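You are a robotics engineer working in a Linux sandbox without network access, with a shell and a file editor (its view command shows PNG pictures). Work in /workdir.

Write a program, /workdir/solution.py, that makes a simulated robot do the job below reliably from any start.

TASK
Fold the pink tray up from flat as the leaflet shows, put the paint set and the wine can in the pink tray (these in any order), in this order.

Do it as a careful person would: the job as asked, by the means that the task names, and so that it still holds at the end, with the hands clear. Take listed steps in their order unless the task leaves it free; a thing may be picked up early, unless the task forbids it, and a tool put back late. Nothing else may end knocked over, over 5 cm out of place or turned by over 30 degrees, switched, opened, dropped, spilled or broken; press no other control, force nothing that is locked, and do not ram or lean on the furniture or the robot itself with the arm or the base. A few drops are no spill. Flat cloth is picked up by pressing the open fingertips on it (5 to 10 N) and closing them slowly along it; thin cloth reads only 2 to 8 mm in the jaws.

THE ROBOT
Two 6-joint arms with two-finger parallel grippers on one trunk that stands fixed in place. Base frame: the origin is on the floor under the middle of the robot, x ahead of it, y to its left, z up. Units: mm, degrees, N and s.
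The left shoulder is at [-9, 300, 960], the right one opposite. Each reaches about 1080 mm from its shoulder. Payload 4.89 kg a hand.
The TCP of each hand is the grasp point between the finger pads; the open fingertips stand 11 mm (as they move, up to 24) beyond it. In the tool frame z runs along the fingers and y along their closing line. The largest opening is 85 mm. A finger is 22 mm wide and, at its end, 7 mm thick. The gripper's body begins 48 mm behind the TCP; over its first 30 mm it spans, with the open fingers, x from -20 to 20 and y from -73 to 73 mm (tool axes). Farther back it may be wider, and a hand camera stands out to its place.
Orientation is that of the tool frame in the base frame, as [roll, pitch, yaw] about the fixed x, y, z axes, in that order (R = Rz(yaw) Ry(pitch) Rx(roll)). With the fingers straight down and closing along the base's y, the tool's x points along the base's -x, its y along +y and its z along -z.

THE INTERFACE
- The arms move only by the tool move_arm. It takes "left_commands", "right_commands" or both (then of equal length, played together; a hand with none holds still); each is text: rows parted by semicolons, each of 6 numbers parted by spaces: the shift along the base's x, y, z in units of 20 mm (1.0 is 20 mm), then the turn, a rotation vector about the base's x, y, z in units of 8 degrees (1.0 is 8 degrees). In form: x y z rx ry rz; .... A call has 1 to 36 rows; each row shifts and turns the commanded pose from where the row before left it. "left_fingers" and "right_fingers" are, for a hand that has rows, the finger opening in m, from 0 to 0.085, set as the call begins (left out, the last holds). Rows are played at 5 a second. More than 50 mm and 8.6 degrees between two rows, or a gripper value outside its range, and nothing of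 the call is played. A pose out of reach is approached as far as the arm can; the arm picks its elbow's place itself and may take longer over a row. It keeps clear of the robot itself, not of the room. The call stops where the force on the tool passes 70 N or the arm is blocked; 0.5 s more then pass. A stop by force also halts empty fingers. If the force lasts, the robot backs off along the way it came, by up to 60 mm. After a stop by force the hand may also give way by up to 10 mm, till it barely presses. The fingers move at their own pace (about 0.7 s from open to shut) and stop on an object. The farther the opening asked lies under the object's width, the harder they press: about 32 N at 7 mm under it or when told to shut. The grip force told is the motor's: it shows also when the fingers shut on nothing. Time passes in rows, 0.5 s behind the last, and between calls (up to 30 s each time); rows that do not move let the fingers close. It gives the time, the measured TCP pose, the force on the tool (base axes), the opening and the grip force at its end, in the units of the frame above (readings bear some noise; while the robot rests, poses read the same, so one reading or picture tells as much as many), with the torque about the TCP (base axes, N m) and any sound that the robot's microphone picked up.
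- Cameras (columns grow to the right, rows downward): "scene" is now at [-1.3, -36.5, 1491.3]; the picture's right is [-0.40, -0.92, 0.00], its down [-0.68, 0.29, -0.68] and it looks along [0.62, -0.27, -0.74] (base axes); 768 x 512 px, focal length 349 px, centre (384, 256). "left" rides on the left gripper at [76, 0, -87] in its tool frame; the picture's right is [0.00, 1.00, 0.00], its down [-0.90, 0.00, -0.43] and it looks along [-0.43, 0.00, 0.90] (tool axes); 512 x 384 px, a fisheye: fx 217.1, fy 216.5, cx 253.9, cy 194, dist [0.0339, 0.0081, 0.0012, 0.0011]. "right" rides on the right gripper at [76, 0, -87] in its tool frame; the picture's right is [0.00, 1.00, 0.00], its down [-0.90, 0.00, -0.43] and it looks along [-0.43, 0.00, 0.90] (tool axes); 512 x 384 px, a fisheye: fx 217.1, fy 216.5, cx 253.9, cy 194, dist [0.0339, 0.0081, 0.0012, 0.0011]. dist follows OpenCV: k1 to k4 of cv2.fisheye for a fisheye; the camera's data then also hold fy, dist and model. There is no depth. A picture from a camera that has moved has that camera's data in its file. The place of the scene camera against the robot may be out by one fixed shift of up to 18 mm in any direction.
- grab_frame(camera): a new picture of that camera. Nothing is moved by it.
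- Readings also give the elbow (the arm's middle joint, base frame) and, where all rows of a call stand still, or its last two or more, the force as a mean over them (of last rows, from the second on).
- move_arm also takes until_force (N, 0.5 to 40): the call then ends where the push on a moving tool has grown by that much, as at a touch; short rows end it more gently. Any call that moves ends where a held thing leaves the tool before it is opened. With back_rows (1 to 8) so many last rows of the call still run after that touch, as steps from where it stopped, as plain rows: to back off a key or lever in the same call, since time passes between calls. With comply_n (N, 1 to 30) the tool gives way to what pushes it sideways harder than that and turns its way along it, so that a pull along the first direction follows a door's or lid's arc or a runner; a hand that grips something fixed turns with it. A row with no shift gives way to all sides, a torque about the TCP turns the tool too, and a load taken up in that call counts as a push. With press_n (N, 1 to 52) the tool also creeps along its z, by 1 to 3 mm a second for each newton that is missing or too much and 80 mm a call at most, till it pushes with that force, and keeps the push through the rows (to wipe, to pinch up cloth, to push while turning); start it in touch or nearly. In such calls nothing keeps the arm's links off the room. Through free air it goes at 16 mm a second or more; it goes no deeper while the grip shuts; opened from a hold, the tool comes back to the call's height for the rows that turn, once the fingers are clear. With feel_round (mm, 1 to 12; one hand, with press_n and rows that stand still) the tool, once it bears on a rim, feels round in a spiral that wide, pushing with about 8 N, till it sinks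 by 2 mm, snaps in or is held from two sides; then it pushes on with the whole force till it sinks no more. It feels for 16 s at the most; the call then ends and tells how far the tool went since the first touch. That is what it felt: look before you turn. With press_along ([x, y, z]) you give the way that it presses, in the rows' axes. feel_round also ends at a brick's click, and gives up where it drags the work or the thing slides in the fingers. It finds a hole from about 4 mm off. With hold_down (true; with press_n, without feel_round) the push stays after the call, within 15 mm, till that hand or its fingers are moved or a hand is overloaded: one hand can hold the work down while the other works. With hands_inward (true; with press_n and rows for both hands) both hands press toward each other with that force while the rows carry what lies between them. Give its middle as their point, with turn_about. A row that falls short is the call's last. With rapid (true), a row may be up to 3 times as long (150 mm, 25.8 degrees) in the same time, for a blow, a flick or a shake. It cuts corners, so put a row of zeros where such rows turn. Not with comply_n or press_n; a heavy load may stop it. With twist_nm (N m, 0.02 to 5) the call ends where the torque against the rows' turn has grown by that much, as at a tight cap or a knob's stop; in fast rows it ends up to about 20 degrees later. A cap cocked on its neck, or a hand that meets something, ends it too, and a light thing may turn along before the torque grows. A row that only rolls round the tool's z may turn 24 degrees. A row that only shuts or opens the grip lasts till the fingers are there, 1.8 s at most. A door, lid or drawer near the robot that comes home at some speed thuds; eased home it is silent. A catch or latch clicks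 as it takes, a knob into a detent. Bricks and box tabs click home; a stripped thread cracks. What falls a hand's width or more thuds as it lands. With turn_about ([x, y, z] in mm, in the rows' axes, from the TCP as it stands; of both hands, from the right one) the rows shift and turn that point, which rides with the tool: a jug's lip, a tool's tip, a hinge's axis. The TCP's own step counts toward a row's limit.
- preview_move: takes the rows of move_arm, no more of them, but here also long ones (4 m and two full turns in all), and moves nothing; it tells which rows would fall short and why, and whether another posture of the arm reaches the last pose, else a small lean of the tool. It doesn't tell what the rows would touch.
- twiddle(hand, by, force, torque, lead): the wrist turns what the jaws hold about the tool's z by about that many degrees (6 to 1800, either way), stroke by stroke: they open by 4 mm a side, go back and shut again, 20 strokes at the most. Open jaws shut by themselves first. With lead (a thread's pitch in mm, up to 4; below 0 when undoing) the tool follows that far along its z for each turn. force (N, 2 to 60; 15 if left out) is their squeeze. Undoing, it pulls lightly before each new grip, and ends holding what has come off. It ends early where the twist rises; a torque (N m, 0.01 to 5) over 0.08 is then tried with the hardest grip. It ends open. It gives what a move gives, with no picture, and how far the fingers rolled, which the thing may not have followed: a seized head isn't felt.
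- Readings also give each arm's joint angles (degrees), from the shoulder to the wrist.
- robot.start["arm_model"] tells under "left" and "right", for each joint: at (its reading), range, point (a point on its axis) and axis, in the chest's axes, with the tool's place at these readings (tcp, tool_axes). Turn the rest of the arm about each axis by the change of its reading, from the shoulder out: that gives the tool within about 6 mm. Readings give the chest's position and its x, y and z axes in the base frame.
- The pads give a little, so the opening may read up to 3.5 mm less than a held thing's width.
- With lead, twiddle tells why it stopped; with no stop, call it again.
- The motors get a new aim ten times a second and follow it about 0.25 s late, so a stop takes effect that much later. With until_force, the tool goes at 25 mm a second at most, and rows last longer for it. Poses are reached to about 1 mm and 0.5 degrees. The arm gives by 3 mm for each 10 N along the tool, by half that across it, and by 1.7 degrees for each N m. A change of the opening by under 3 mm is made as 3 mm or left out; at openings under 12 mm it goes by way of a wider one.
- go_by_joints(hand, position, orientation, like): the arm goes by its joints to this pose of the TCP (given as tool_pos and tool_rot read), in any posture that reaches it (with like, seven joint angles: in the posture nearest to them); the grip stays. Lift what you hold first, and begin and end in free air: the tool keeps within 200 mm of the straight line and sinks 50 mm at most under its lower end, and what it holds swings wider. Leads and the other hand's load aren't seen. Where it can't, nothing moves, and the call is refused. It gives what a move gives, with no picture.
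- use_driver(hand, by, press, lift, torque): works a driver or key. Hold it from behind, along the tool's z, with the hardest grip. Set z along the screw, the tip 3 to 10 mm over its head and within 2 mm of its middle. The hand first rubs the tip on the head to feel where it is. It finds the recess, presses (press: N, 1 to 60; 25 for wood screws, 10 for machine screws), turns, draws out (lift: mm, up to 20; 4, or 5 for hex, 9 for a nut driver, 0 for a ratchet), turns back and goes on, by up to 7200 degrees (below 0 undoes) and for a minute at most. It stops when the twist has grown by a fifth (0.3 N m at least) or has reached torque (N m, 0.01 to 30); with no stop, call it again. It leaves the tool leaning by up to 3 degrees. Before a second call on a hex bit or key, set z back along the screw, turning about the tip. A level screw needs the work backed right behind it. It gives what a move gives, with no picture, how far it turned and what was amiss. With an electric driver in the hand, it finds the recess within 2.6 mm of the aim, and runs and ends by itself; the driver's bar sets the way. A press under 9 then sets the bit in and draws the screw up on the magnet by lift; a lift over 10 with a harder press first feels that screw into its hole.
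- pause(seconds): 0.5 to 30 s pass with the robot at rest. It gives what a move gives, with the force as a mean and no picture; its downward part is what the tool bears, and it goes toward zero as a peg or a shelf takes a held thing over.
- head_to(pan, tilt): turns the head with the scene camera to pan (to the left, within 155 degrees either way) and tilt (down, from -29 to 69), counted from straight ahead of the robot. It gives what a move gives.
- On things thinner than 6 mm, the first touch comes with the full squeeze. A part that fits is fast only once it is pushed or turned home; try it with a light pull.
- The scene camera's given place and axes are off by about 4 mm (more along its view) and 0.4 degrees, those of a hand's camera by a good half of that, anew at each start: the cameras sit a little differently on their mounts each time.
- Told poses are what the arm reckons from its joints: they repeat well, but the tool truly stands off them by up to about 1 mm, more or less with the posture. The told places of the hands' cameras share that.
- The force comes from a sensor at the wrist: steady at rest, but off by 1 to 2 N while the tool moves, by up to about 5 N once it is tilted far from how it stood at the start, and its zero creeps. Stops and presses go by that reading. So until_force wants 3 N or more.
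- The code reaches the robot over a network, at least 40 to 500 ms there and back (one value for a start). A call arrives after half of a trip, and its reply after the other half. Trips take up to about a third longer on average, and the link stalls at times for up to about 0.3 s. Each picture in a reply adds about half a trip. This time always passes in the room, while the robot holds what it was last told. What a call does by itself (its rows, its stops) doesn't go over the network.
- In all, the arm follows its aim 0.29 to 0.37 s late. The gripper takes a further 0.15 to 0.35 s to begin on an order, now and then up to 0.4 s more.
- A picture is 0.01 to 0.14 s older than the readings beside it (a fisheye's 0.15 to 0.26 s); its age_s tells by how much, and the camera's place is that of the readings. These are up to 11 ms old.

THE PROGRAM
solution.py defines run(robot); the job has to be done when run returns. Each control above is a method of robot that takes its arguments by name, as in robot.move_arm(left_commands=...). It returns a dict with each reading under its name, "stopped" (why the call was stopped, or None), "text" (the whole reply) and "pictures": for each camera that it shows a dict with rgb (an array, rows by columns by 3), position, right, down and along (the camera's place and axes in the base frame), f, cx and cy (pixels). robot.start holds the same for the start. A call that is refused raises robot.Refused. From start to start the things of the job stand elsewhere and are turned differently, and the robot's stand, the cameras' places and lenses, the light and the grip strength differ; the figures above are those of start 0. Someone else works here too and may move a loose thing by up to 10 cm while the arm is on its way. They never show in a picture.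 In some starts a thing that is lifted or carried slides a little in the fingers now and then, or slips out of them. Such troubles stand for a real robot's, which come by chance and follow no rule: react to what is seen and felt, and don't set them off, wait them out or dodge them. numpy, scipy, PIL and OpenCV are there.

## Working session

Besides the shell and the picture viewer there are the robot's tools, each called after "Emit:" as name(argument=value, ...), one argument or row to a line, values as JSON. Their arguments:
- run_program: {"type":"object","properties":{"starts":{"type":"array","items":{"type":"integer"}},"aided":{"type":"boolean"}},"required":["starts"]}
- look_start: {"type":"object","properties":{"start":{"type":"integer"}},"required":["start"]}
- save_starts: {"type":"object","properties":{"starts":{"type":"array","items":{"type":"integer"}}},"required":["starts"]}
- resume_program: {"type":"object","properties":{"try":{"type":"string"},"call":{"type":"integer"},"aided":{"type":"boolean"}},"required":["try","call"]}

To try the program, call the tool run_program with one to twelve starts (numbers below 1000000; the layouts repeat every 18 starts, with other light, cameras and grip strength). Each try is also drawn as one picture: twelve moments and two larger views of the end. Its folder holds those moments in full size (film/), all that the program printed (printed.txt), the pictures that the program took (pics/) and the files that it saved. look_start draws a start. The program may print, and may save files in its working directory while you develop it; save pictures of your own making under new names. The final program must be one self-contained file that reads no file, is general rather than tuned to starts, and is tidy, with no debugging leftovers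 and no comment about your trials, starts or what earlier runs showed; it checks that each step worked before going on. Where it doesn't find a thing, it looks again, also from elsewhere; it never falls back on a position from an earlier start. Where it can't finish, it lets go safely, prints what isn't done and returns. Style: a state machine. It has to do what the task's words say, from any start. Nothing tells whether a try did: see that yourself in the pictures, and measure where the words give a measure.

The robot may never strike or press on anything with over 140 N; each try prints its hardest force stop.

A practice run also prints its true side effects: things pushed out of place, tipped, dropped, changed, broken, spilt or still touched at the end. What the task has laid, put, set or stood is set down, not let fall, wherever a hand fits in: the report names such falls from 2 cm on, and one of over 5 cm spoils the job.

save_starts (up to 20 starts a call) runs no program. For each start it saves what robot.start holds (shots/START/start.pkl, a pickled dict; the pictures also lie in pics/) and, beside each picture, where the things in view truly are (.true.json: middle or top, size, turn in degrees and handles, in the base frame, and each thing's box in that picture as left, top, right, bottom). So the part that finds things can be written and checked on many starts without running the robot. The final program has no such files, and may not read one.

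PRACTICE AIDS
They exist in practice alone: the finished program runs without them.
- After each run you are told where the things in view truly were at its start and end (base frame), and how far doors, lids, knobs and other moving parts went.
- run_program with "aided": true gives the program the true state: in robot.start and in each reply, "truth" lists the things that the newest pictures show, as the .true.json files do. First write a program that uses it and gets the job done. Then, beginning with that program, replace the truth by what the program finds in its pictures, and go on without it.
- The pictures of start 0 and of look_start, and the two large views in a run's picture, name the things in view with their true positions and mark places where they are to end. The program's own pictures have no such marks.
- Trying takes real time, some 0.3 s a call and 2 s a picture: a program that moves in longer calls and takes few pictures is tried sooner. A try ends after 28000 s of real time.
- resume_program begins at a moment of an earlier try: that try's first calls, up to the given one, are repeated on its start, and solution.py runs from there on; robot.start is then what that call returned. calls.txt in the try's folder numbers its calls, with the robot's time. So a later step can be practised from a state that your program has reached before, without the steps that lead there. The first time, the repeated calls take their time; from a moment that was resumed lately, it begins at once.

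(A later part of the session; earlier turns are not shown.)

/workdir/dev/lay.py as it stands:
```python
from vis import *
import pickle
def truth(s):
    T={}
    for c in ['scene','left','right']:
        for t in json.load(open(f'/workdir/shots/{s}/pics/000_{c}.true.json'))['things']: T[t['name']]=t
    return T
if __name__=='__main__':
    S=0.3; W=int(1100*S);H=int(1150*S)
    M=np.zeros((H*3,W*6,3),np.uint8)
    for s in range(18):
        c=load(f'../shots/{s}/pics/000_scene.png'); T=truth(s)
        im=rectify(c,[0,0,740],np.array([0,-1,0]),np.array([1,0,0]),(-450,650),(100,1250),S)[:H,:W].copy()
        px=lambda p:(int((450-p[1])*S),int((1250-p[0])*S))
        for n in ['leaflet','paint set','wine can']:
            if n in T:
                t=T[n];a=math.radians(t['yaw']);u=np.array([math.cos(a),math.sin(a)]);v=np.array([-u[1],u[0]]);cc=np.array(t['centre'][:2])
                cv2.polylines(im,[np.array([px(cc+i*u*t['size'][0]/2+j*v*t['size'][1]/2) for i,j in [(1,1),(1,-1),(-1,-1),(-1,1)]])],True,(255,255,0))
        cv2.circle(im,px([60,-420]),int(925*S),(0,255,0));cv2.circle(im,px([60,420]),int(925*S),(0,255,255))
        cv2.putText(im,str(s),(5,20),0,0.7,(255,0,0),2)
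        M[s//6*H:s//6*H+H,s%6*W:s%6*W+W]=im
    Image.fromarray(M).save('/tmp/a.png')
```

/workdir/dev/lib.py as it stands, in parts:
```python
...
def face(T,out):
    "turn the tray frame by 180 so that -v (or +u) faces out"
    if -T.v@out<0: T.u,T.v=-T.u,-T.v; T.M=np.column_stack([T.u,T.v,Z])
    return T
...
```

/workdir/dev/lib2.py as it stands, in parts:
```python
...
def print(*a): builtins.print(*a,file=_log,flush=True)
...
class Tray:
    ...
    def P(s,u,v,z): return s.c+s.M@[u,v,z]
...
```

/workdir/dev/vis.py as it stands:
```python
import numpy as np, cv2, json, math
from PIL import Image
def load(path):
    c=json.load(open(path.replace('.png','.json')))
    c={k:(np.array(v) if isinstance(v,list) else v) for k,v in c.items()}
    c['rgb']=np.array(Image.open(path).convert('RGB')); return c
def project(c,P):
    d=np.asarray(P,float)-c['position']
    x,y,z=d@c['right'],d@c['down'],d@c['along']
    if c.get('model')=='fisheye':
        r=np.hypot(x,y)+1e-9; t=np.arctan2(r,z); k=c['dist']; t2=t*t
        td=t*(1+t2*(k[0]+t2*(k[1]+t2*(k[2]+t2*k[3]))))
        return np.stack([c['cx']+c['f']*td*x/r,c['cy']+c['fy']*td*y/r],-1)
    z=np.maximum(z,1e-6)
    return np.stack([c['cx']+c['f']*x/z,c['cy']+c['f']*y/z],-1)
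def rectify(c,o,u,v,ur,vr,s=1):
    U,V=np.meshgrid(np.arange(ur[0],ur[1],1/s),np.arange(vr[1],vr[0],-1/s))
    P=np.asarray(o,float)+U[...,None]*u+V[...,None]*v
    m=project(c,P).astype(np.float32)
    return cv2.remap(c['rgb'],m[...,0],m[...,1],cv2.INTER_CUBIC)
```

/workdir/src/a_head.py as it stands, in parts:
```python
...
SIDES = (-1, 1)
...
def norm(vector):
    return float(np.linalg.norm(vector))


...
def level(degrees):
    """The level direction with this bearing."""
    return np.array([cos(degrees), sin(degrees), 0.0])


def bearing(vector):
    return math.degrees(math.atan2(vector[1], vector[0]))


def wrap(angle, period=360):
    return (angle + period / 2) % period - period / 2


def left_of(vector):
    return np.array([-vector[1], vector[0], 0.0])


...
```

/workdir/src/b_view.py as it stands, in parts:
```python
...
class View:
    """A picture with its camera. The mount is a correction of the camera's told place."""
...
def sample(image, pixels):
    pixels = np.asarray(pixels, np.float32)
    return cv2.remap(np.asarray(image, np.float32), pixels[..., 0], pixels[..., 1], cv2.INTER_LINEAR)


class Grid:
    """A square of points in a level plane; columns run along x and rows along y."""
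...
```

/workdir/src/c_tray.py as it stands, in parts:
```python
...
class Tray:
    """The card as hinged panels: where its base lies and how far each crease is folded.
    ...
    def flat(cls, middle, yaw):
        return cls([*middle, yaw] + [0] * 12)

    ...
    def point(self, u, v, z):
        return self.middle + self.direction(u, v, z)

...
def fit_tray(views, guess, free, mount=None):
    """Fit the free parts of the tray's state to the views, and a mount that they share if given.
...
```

View /tmp/a.png

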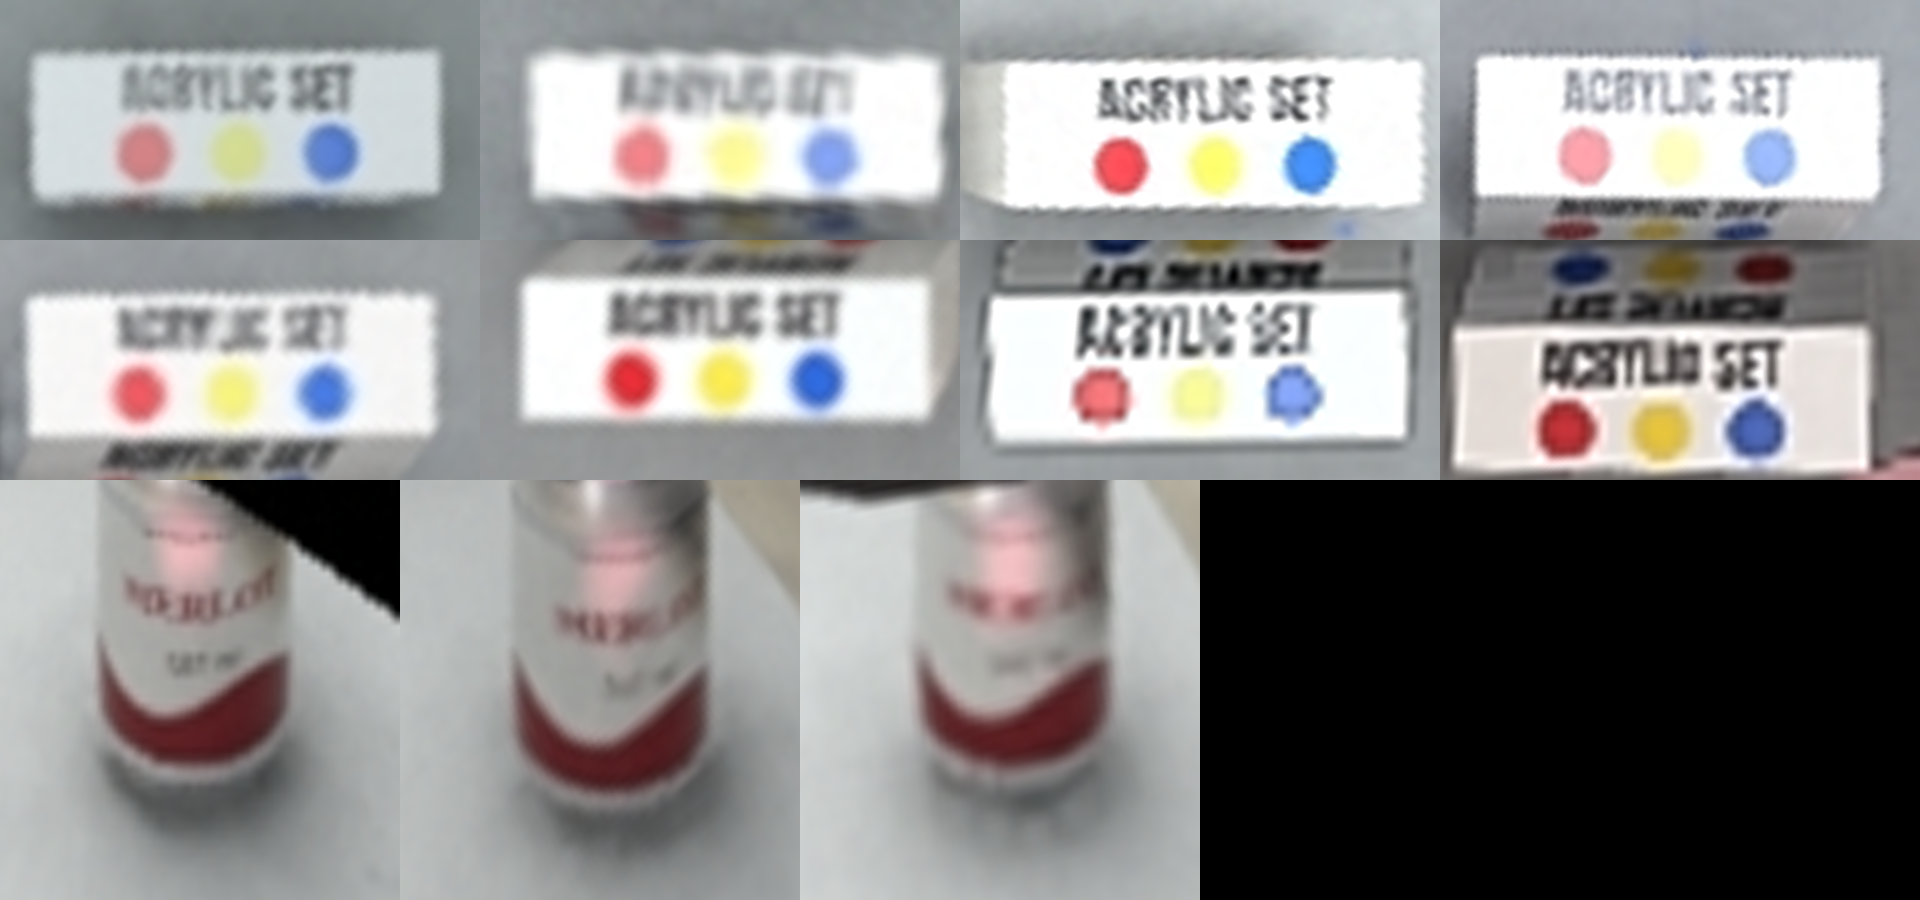

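```bash
cd /workdir/src; cat > d_things.py <<'EOF'
# ---------------------------------------------------------------------------------- the table

PAINT_SIZE = (102.0, 35.0, 36.0)
CAN_RADIUS, CAN_HEIGHT = 26.5, 95.0
LEAFLET_SIZE = (420.0, 193.0, 265.0)


class Line:
    """A level line through a point; its left side is the one that offset counts as positive."""

    def __init__(self, point, direction):
        self.point = point
        self.direction = direction
        self.along = level(direction)
        self.left = left_of(self.along)

    def offset(self, points):
        return (points - self.point) @ self.left

    def at(self, along, left):
        return self.point + along * self.along + left * self.left


def find_line(views, middle, offsets, length, shifts):
    """The straight colour step in the table's plane that all views agree on, and its strength.

    It is a length long, lies an offset to the left of the middle and a shift along itself.
    """
    grid = Grid(middle, 700, 2)
    maps = []
    for view in views:
        usable = (~view.dark) & (cv2.dilate(view.pink, np.ones((5, 5))) < 0.5)
        maps.append(view.at(np.dstack([np.log(view.rgb + 10), usable]), grid.points))
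    window = int(length / 10)
    along = np.arange(shifts[0] - length / 2, shifts[1] + length / 2 + 1, 10)

    def strongest(direction, across):
        line = Line(middle, direction)
        cells = grid.cells(line.at(along[None, :, None], across[:, None, None]))
        scores = []
        for image in maps:
            near, far = (sample(image, cells + side * 3.5 * line.left[:2] / grid.step) for side in SIDES)
            seen = np.minimum(near[..., 3], far[..., 3]) > 0.99
            change = (far - near)[..., :3]
            change = 3 * change - 2 * change.mean(2, keepdims=True)
            change *= np.minimum(1, 0.3 / (np.linalg.norm(change, axis=2, keepdims=True) + 1e-9))
            total = np.cumsum(np.dstack([change * seen[..., None], seen]), 1)
            total = total[:, window:] - total[:, :-window]
            scores.append(np.linalg.norm(total[..., :3], axis=2) / (0.6 * total[..., 3] + 0.4 * window))
        score = cv2.GaussianBlur(np.prod(scores, 0) ** (1 / len(scores)), (1, 5), 0)
        row, column = np.unravel_index(score.argmax(), score.shape)
        return score[row, column], direction, across[row], along[column] + length / 2

    _, direction, offset, _ = max(strongest(d, np.arange(*offsets, 2.0)) for d in np.arange(-66, 50, 1.0))
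    score, direction, offset, shift = max(strongest(direction + d, offset + np.arange(-12, 12.0))
                                          for d in np.arange(-1, 1.1, 0.25))
    return Line(Line(middle, direction).at(shift, offset), direction), score


def find_table_edge(views, middle):
    """The table's edge to the right of the tray, or None."""
    edge, strength = find_line(views, middle, (-420, -30), 800, (0, 0))
    return edge if strength > 0.07 else None


def find_leaflet(views, middle):
    """The foot of the leaflet, which leans back to the left of the tray, or None."""
    foot, strength = find_line(views, middle, (100, 480), LEAFLET_SIZE[0], (-330, 330))
    return foot if strength > 0.1 else None


def leaflet_face(foot):
    """Points all over the leaflet's face."""
    length, depth, height = LEAFLET_SIZE
    return np.array([foot.at(along, rise * depth) + rise * height * Z
                     for along in np.linspace(-length / 2, length / 2, 29)
                     for rise in np.linspace(0, 1, 20)])


def find_paint_set(view, near, reach):
    """The paint set's foot and long axis, by the red, yellow and blue dots on its top, or None."""
    grid = Grid(near + PAINT_SIZE[2] * Z, reach + 40, 2 if reach > 200 else 1)
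    picture = cv2.GaussianBlur(view.at(view.rgb, grid.points), (0, 0), 3 / grid.step)
    red, green, blue = np.moveaxis(picture, 2, 0)
    dots = {-23.3: red - np.maximum(green, blue), 0: np.minimum(red, green) - blue,
            23.3: blue - np.maximum(red, green)}
    for place, colour in dots.items():
        around = cv2.blur(colour, (int(24 / grid.step),) * 2)
        dots[place] = np.maximum(np.minimum(colour, 2 * (colour - around)), 0)
    brightness = picture.min(2)

    def shifted(image, vector):
        matrix = np.float32([[1, 0, -vector[0] / grid.step], [0, 1, -vector[1] / grid.step]])
        return cv2.warpAffine(image, matrix, image.shape[::-1])

    best = (0.0, None, None)
    for direction in range(0, 360, 3):
        axis = level(direction)
        score = np.cbrt(math.prod(shifted(colour, place * axis) for place, colour in dots.items()))
        _, peak, _, (column, row) = cv2.minMaxLoc(score)
        if peak < 14:
            continue
        for row, column in zip(*np.nonzero((score == cv2.dilate(score, np.ones((7, 7)))) & (score > 14))):
            top = grid.points[row, column] + 7.5 * left_of(axis)
            blank = [top + a * axis + b * left_of(axis) for a in (-42, 42) for b in (-10, 0, 10)]
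            white = sample(brightness, grid.cells([blank])).mean() / 255
            rank = white ** 4 * score[row, column] ** 0.5
            if rank > best[0]:
                best = (rank, top - PAINT_SIZE[2] * Z, direction)
    return best[1:] if best[0] else None


def wine_red(view):
    red, green, blue = np.moveaxis(cv2.GaussianBlur(view.rgb, (0, 0), 0.6) + 10, 2, 0)
    return np.clip((np.log(red / np.maximum(green, 1.1 * blue)) - 0.2) / 0.45, 0, 1)


def find_can(view, near, reach):
    """The foot of the standing can, by the dark red band round its lower part, or None."""
    red = wine_red(view)
    coarse = Grid(near + 21 * Z, reach + 30, 3)
    count, _, sizes, middles = cv2.connectedComponentsWithStats(np.uint8(view.at(red, coarse.points) > 0.6))
    best = (0.45, None)
    for size, (column, row) in zip(sizes[1:, cv2.CC_STAT_AREA], middles[1:]):
        if not 15 < size < 900:
            continue
        spot = coarse.points[int(row), int(column)] - 21 * Z
        facing = bearing(view.place - spot)

        def ring(radius, heights, angles):
            return [radius * level(facing + a) + h * Z for a in angles for h in heights]

        front = range(-60, 61, 15)
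        parts = [(1.0, ring(CAN_RADIUS, (17.5, 21, 24.5), front)),
                 (-0.7, ring(CAN_RADIUS, (12.5, 9), front)),
                 (-0.5, ring(CAN_RADIUS + 5, (18, 24, 30), (-90, 90))),
                 (-0.5, ring(CAN_RADIUS, (62, 70), front))]
        feet = Grid(spot - 15 * level(facing), 30, 1).points.reshape(-1, 1, 3)
        score = sum(weight * view.at(red, feet + points).mean(1) for weight, points in parts)
        if score.max() > best[0]:
            best = (score.max(), feet[score > score.max() - 0.03].mean(0)[0])
    return best[1]


EOF
cd ../dev; cat > t9.py <<'EOF'
import sys,os,pickle,time,json
exec(''.join(open('/workdir/src/'+f).read() for f in ['a_head.py','b_view.py','c_tray.py','d_things.py']))
from lay import truth
np.set_printoptions(suppress=True,precision=0,linewidth=200)
for s in sorted(int(x) for x in os.listdir('../shots')):
    d=pickle.load(open(f'../shots/{s}/start.pkl','rb')); TT=truth(s); t=TT['pink tray']; t0=time.time()
    T=Tray.flat([*t['centre'][:2],740],t['yaw'])
    V=[View(d['pictures'][c]) for c in ['scene','left','right']]
    for v in V: fit_tray([v],T,[],v.mount)
    e,se=find_line(V[:2],T.middle,(-420,-30),800,(0,0)); l,sl=find_line(V[:2],T.middle,(100,480),420,(-330,330))
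    o=['edge %.1f %d %.2f'%(e.direction,e.at(0,0)[1]+(700-e.point[0])*math.tan(math.radians(e.direction)),se)]
    if 'leaflet' in TT:
        L=TT['leaflet']; o+=['leaf',l.at(0,96.5)[:2]-L['centre'][:2],'%d %.2f'%(l.direction-L['yaw'],sl)]
    t1=time.time()
    for v in V:
        p=find_paint_set(v,T.middle,600); P=TT['paint set']; o+=['P',None if p is None else np.r_[p[0][:2]-P['centre'][:2],wrap(p[1]-P['yaw'])]]
    for v in V:
        p=find_can(v,T.middle,600); P=TT['wine can']; o+=['C',None if p is None else p[:2]-P['centre'][:2]]
    print(s,*o,round(t1-t0,1),round(time.time()-t1,1))
EOF
python t9.py
```

```text
0 edge -45.2 -626 0.28 P [ 2. -0.  1.] P [2. 2. 1.] P [ 2. -0.  1.] C [-0. -1.] C None C None 4.5 4.7
1 edge -45.0 -272 0.27 leaf [-547.  142.] 72 0.27 P [-4.  1. -1.] P [-2. -1. -1.] P [-2. -3. -1.] C None C None C [8. 1.] 4.4 4.4
2 edge 0.5 -345 0.21 leaf [-3. -0.] 0 0.29 P [ 2. -3.  0.] P [2. 1. 0.] P [ 2. -1.  0.] C None C [-1. -2.] C [2. 7.] 4.7 4.7
3 edge 0.2 -146 0.27 leaf [-5.  3.] 0 0.28 P [4. 0. 0.] P [ 2. -2.  0.] P [ 6. -3. -9.] C None C None C None 4.0 5.2
4 edge -0.2 -198 0.25 leaf [-6.  2.] 0 0.22 P [-3.  2.  1.] P [ 4.  2. -2.] P [1. 2. 1.] C [ 7. -3.] C None C None 4.7 5.3
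5 edge -0.5 -149 0.28 leaf [0. 1.] 0 0.27 P [0. 1. 0.] P [0. 3. 0.] P None C [ 1. -5.] C None C None 4.5 4.8
6 edge -0.2 -346 0.25 leaf [-0.  3.] 0 0.29 P [-0.  4.  0.] P [-0.  4.  0.] P [-0.  2.  0.] C None C None C None 4.7 5.0
7 edge -0.2 -197 0.22 leaf [-0.  3.] 0 0.25 P [ 2.  1. -1.] P [-0.  1. -1.] P [  22.  -31. -175.] C None C None C [-0.  2.] 4.5 4.9
8 edge 0.2 -148 0.21 leaf [-5.  0.] 0 0.25 P [-3. -2.  2.] P [ 1. -2.  2.] P [ 1. -2.  2.] C [3. 3.] C [ 1. -1.] C None 4.2 4.7
9 edge -0.2 -247 0.22 leaf [-7.  6.] 0 0.26 P [-1.  0.  0.] P [-1.  2.  0.] P [1. 0. 0.] C [6. 3.] C [10.  0.] C None 4.4 4.2
10 edge 0.0 -298 0.25 leaf [-3.  2.] 0 0.26 P [-2.  0.  1.] P [2. 2. 1.] P None C None C [ 4. -5.] C None 3.7 4.6
11 edge -0.5 -148 0.19 leaf [1. 3.] 0 0.23 P [-1.  3.  0.] P None P [2. 3. 6.] C None C [ 8. -2.] C None 4.1 4.5
12 edge -0.2 -297 0.21 leaf [-2.  1.] 0 0.23 P [-1.  0.  1.] P [-1.  2.  1.] P [-1.  0.  1.] C [ 1. -1.] C None C None 4.0 4.5
13 edge -0.2 -247 0.24 leaf [ 0. -2.] 0 0.27 P [ 1.  3. -1.] P [  2.  -1. -13.] P None C None C None C None 3.9 4.3
14 edge 0.0 -297 0.22 leaf [-1.  3.] 0 0.25 P [-1. -1. -1.] P None P [ 1. -1. -1.] C [5. 3.] C None C None 4.2 4.7
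15 edge 0.0 -148 0.26 leaf [-3.  3.] 0 0.29 P [-2. -1.  0.] P None P None C None C None C [3. 4.] 3.8 4.3
16 edge 0.0 -295 0.18 leaf [-130.  107.] 43 0.20 P [2. 1. 1.] P [ 0. -1.  1.] P [ 0. -1.  1.] C None C None C None 3.5 3.6
17 edge 0.0 -147 0.24 leaf [-6.  3.] 0 0.27 P [1. 1. 0.] P [1. 3. 0.] P [ 1. -1.  0.] C [ 1. -2.] C None C [1. 1.] 3.5 4.0
18 edge -45.2 -624 0.29 P [ 2. -0.  1.] P [ 2.  2. -2.] P [2. 2. 1.] C [-2.  1.] C [-2. -5.] C None 3.0 3.8
19 edge -44.8 -272 0.29 leaf [3. 2.] 0 0.29 P [-4.  2. -1.] P [-2.  0. -1.] P [ -2.  -3. -10.] C None C None C None 3.3 3.6
20 edge 0.2 -347 0.22 leaf [-5.  1.] 0 0.26 P [-2. -3.  0.] P [-0. -1.  0.] P [5. 1. 3.] C [6. 1.] C None C None 3.7 3.9
21 edge 0.2 -146 0.27 leaf [-5.  2.] 0 0.28 P [ 2. -2.  0.] P [ 2. -3. -9.] P [ 11.  -2. -15.] C None C None C None 3.8 4.5
22 edge 0.0 -199 0.21 leaf [-18.   2.] 0 0.17 P [-1.  2.  1.] P [ 29.  34. -17.] P None C None C None C None 4.1 4.0
23 edge -0.5 -148 0.28 leaf [0. 2.] 0 0.24 P [-2.  1.  0.] P None P None C None C None C None 3.9 4.1
24 edge -0.2 -347 0.24 leaf [-4.  5.] 0 0.24 P [-4.  2.  0.] P [-0.  2.  0.] P [2. 2. 0.] C None C None C None 3.7 4.2
25 edge -0.2 -197 0.21 leaf [-0.  3.] 0 0.21 P [-0.  1. -1.] P [-0.  1. -1.] P [-0.  1. -1.] C [ 6. -4.] C None C None 3.9 4.2
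26 edge 0.2 -148 0.21 leaf [-3. -1.] 0 0.26 P [-1. -2. -1.] P [-1. -2.  2.] P [  2.  -4. -16.] C None C None C None 4.0 4.4
27 edge -0.5 -246 0.23 leaf [3. 3.] 0 0.26 P [-1.  2.  0.] P [3. 4. 0.] P [3. 0. 0.] C [4. 2.] C [ 4. -0.] C [5. 1.] 3.9 4.5
28 edge 0.0 -298 0.23 leaf [-2.  2.] 0 0.25 P [-4.  0.  1.] P [-0.  3. -2.] P None C [ 5. -5.] C [ 2. -5.] C None 4.1 4.3
29 edge -0.5 -148 0.19 leaf [ 2. -2.] 0 0.24 P [-1.  3.  0.] P None P [  11.  -31. -162.] C [ 6. -3.] C [ 3. -3.] C None 3.9 4.0
30 edge -0.2 -296 0.21 leaf [-3.  2.] 0 0.23 P [-3.  0.  1.] P [-1.  2.  1.] P [-3.  0.  1.] C [ 5. -1.] C None C None 4.4 4.4
31 edge -0.5 -249 0.26 leaf [0. 0.] 0 0.26 P [-1.  3. -1.] P [-0.  2. -7.] P [ -0.  -0. -10.] C [7. 1.] C None C None 4.3 4.3
32 edge 0.0 -297 0.26 leaf [0. 3.] 0 0.29 P [-1. -1. -1.] P [ 1. -1. -1.] P [ 1. -1.  5.] C None C None C None 3.6 4.4
33 edge 0.0 -148 0.25 leaf [-13.   6.] 0 0.24 P [-0. -1.  0.] P [-2.  1.  0.] P [-0. -1.  0.] C [5. 3.] C None C [5. 3.] 4.1 4.3
34 edge 0.2 -296 0.24 leaf [5. 2.] 0 0.23 P [0. 1. 1.] P [ 0. -1.  1.] P [ 0. -1.  1.] C None C [ 2. -1.] C None 4.1 4.4
35 edge -0.2 -147 0.22 leaf [3. 2.] 0 0.28 P [-1.  1.  0.] P [1. 3. 0.] P [1. 1. 0.] C [ 3. -2.] C None C None 3.9 4.5
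36 edge -45.2 -626 0.26 leaf [-490.  436.] 94 0.26 P [0. 2. 1.] P [2. 2. 1.] P [ 2. -0.  1.] C None C [-5. -2.] C [-0. -0.] 3.4 5.0
37 edge -45.0 -272 0.28 leaf [-478.  211.] 72 0.28 P [-2.  1. -1.] P [-2. -1. -1.] P [-2. -5. -1.] C None C None C None 4.1 4.1
38 edge 0.2 -346 0.20 leaf [-3.  2.] 0 0.28 P [-2. -3.  0.] P None P [-0. -1.  0.] C [4. 0.] C None C [3. 6.] 3.1 4.1
41 edge -0.5 -148 0.26 leaf [-2.  2.] 0 0.22 P [-2.  1.  0.] P [2. 3. 0.] P None C None C None C None 3.7 4.0
59 edge -0.5 -147 0.27 leaf [-1.  1.] 0 0.27 P [-2.  1.  0.] P [2. 3. 0.] P [1. 1. 9.] C [ 2. -5.] C None C None 3.7 4.3
```

```bash
cd /workdir/dev; cat > t10.py <<'EOF'
import sys,os,pickle,time,json
src=''.join(open('/workdir/src/'+f).read() for f in ['a_head.py','b_view.py','c_tray.py','d_things.py'])
src=src.replace("        if score.max() > best[0]:\n            best = (score.max(), feet","        LOG.append((score.max(),feet[score.argmax(),0],size))\n        if score.max() > best[0]:\n            best = (score.max(), feet")
exec(src)
from lay import truth
np.set_printoptions(suppress=True,precision=0,linewidth=200)
for s in sorted(int(x) for x in os.listdir('../shots')):
    d=pickle.load(open(f'../shots/{s}/start.pkl','rb')); TT=truth(s); t=TT['pink tray']; t0=time.time()
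    T=Tray.flat([*t['centre'][:2],740],t['yaw']); P=np.array([*TT['wine can']['centre'][:2],740]); o=[]
    for v in [View(d['pictures'][c]) for c in ['scene','left','right']]:
        LOG=[]; find_can(v,T.middle,600)
        a=[(round(x[0],2),x[2]) for x in LOG if norm(x[1]-P)<30]; b=[(round(x[0],2),x[2]) for x in LOG if norm(x[1]-P)>=30]
        o+=['| %.2f %3d / %.2f %3d'%(*max(a,default=(0,0)),*max(b,default=(0,0)))]
    print(s,*o)
EOF
python - <<'EOF'
p='/workdir/src/d_things.py'; s=open(p).read()
s=s.replace('''    red, green, blue = np.moveaxis(cv2.GaussianBlur(view.rgb, (0, 0), 0.6) + 10, 2, 0)
    return np.clip((np.log(red / np.maximum(green, 1.1 * blue)) - 0.2) / 0.45, 0, 1)''','''    red, green, blue = np.moveaxis(cv2.GaussianBlur(view.rgb, (0, 0), 0.6) + 5, 2, 0)
    colour = np.log(red / green) - 1.5 * np.maximum(0, np.log(green / blue) - 0.15)
    return np.clip((colour - 0.2) / 0.45, 0, 1) * np.clip((red - green) / 15, 0, 1)''').replace("> 0.6))","> 0.4))")
open(p,'w').write(s)
EOF
python t10.py | paste - - 
```

```text
0 | 0.78 104 / 0.12  17 | 0.55  84 / 0.00   0 | 0.45  43 / 0.11  47	1 | 0.00   0 / 0.46  74 | 0.00   0 / 0.00   0 | 0.69 108 / 0.00   0
2 | 0.42  42 / 0.00   0 | 0.65  89 / 0.21  17 | 0.72 109 / 0.07  70	3 | 0.53  75 / 0.17  37 | 0.57  92 / 0.21  17 | 0.00   0 / 0.00   0
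4 | 0.78 108 / 0.17 184 | 0.35  42 / 0.00   0 | 0.00   0 / 0.21  19	5 | 0.61  76 / 0.21 301 | 0.00   0 / 0.24  37 | 0.00   0 / 0.29 365
6 | 0.67  89 / 0.00   0 | 0.00   0 / 0.21  19 | 0.61  77 / 0.00   0	7 | 0.37  42 / 0.12 180 | 0.47  60 / 0.17  16 | 0.61  86 / 0.14 372
8 | 0.77 109 / 0.11 107 | 0.72 100 / 0.20  21 | 0.00   0 / 0.21  17	9 | 0.70  94 / 0.09  42 | 0.65  87 / 0.05  18 | 0.58  87 / 0.00   0
10 | 0.55  80 / 0.08  26 | 0.63 102 / 0.21  17 | 0.00   0 / 0.09  84	11 | 0.55  80 / 0.13 138 | 0.59  88 / 0.21  18 | 0.00   0 / 0.11  65
12 | 0.68 109 / 0.19  18 | 0.53  83 / 0.19  17 | 0.44  68 / 0.00   0	13 | 0.59  74 / 0.09  24 | 0.55  73 / 0.21  19 | 0.00   0 / 0.18  39
14 | 0.68 109 / 0.20 239 | 0.00   0 / 0.03  18 | 0.00   0 / 0.10 138	15 | 0.57  70 / 0.17 249 | 0.31  39 / 0.14  45 | 0.72 127 / 0.06  23
16 | 0.50  64 / 0.09  53 | 0.54  86 / 0.22  21 | 0.00   0 / 0.20  16	17 | 0.66  86 / 0.18 190 | 0.00   0 / 0.20  17 | 0.65  92 / 0.16  27
18 | 0.85 127 / 0.35  83 | 0.71 136 / 0.15  16 | 0.51  65 / 0.13 260	19 | 0.63  98 / 0.19  18 | 0.00   0 / 0.18  16 | 0.62  85 / 0.00   0
20 | 0.70  84 / 0.21  19 | 0.00   0 / 0.22  28 | 0.00   0 / 0.28 201	21 | 0.57  86 / 0.10  66 | 0.50  62 / 0.21  16 | 0.00   0 / 0.00   0
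22 | 0.62  87 / 0.00   0 | 0.00   0 / 0.21  16 | 0.00   0 / 0.21  19	23 | 0.60  72 / 0.18  84 | 0.00   0 / 0.22  17 | 0.00   0 / 0.25  23
24 | 0.57  77 / 0.08  50 | 0.00   0 / 0.21  19 | 0.60  86 / 0.21  17	25 | 0.69  98 / 0.00   0 | 0.44  55 / 0.00   0 | 0.00   0 / 0.23  22
26 | 0.63  88 / 0.10  72 | 0.00   0 / 0.21  16 | 0.16  20 / 0.24  22	27 | 0.67  93 / 0.16  67 | 0.57  56 / 0.20  18 | 0.68  93 / 0.16 272
28 | 0.58  80 / 0.14 175 | 0.68 135 / 0.22  21 | 0.00   0 / 0.11 265	29 | 0.70 108 / 0.15 246 | 0.65  88 / 0.07 106 | 0.00   0 / 0.13  45
30 | 0.62 104 / 0.19  17 | 0.45  80 / 0.20  17 | 0.52 105 / 0.16  22	31 | 0.66  85 / 0.18 212 | 0.61  72 / 0.20  18 | 0.00   0 / 0.28  26
32 | 0.64 102 / 0.21  19 | 0.57  94 / 0.20  17 | 0.53  83 / 0.10  26	33 | 0.64  88 / 0.10  39 | 0.00   0 / 0.21  16 | 0.61  92 / 0.12 122
34 | 0.00   0 / 0.57  71 | 0.76 102 / 0.24  21 | 0.00   0 / 0.20  18	35 | 0.63  92 / 0.09  28 | 0.54  83 / 0.20  18 | 0.33  36 / 0.09  18
36 | 0.59  75 / 0.23  22 | 0.59 116 / 0.12  81 | 0.76 125 / 0.23  26	37 | 0.46  61 / 0.00   0 | 0.00   0 / 0.18  17 | 0.53  64 / 0.13  40
38 | 0.69  82 / 0.20  21 | 0.27  37 / 0.17  54 | 0.71 104 / 0.09 182	41 | 0.40  45 / 0.17  88 | 0.00   0 / 0.22  18 | 0.21  20 / 0.00   0
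59 | 0.74  95 / 0.22  21 | 0.00   0 / 0.46 147 | 0.45  53 / 0.16  19	
```

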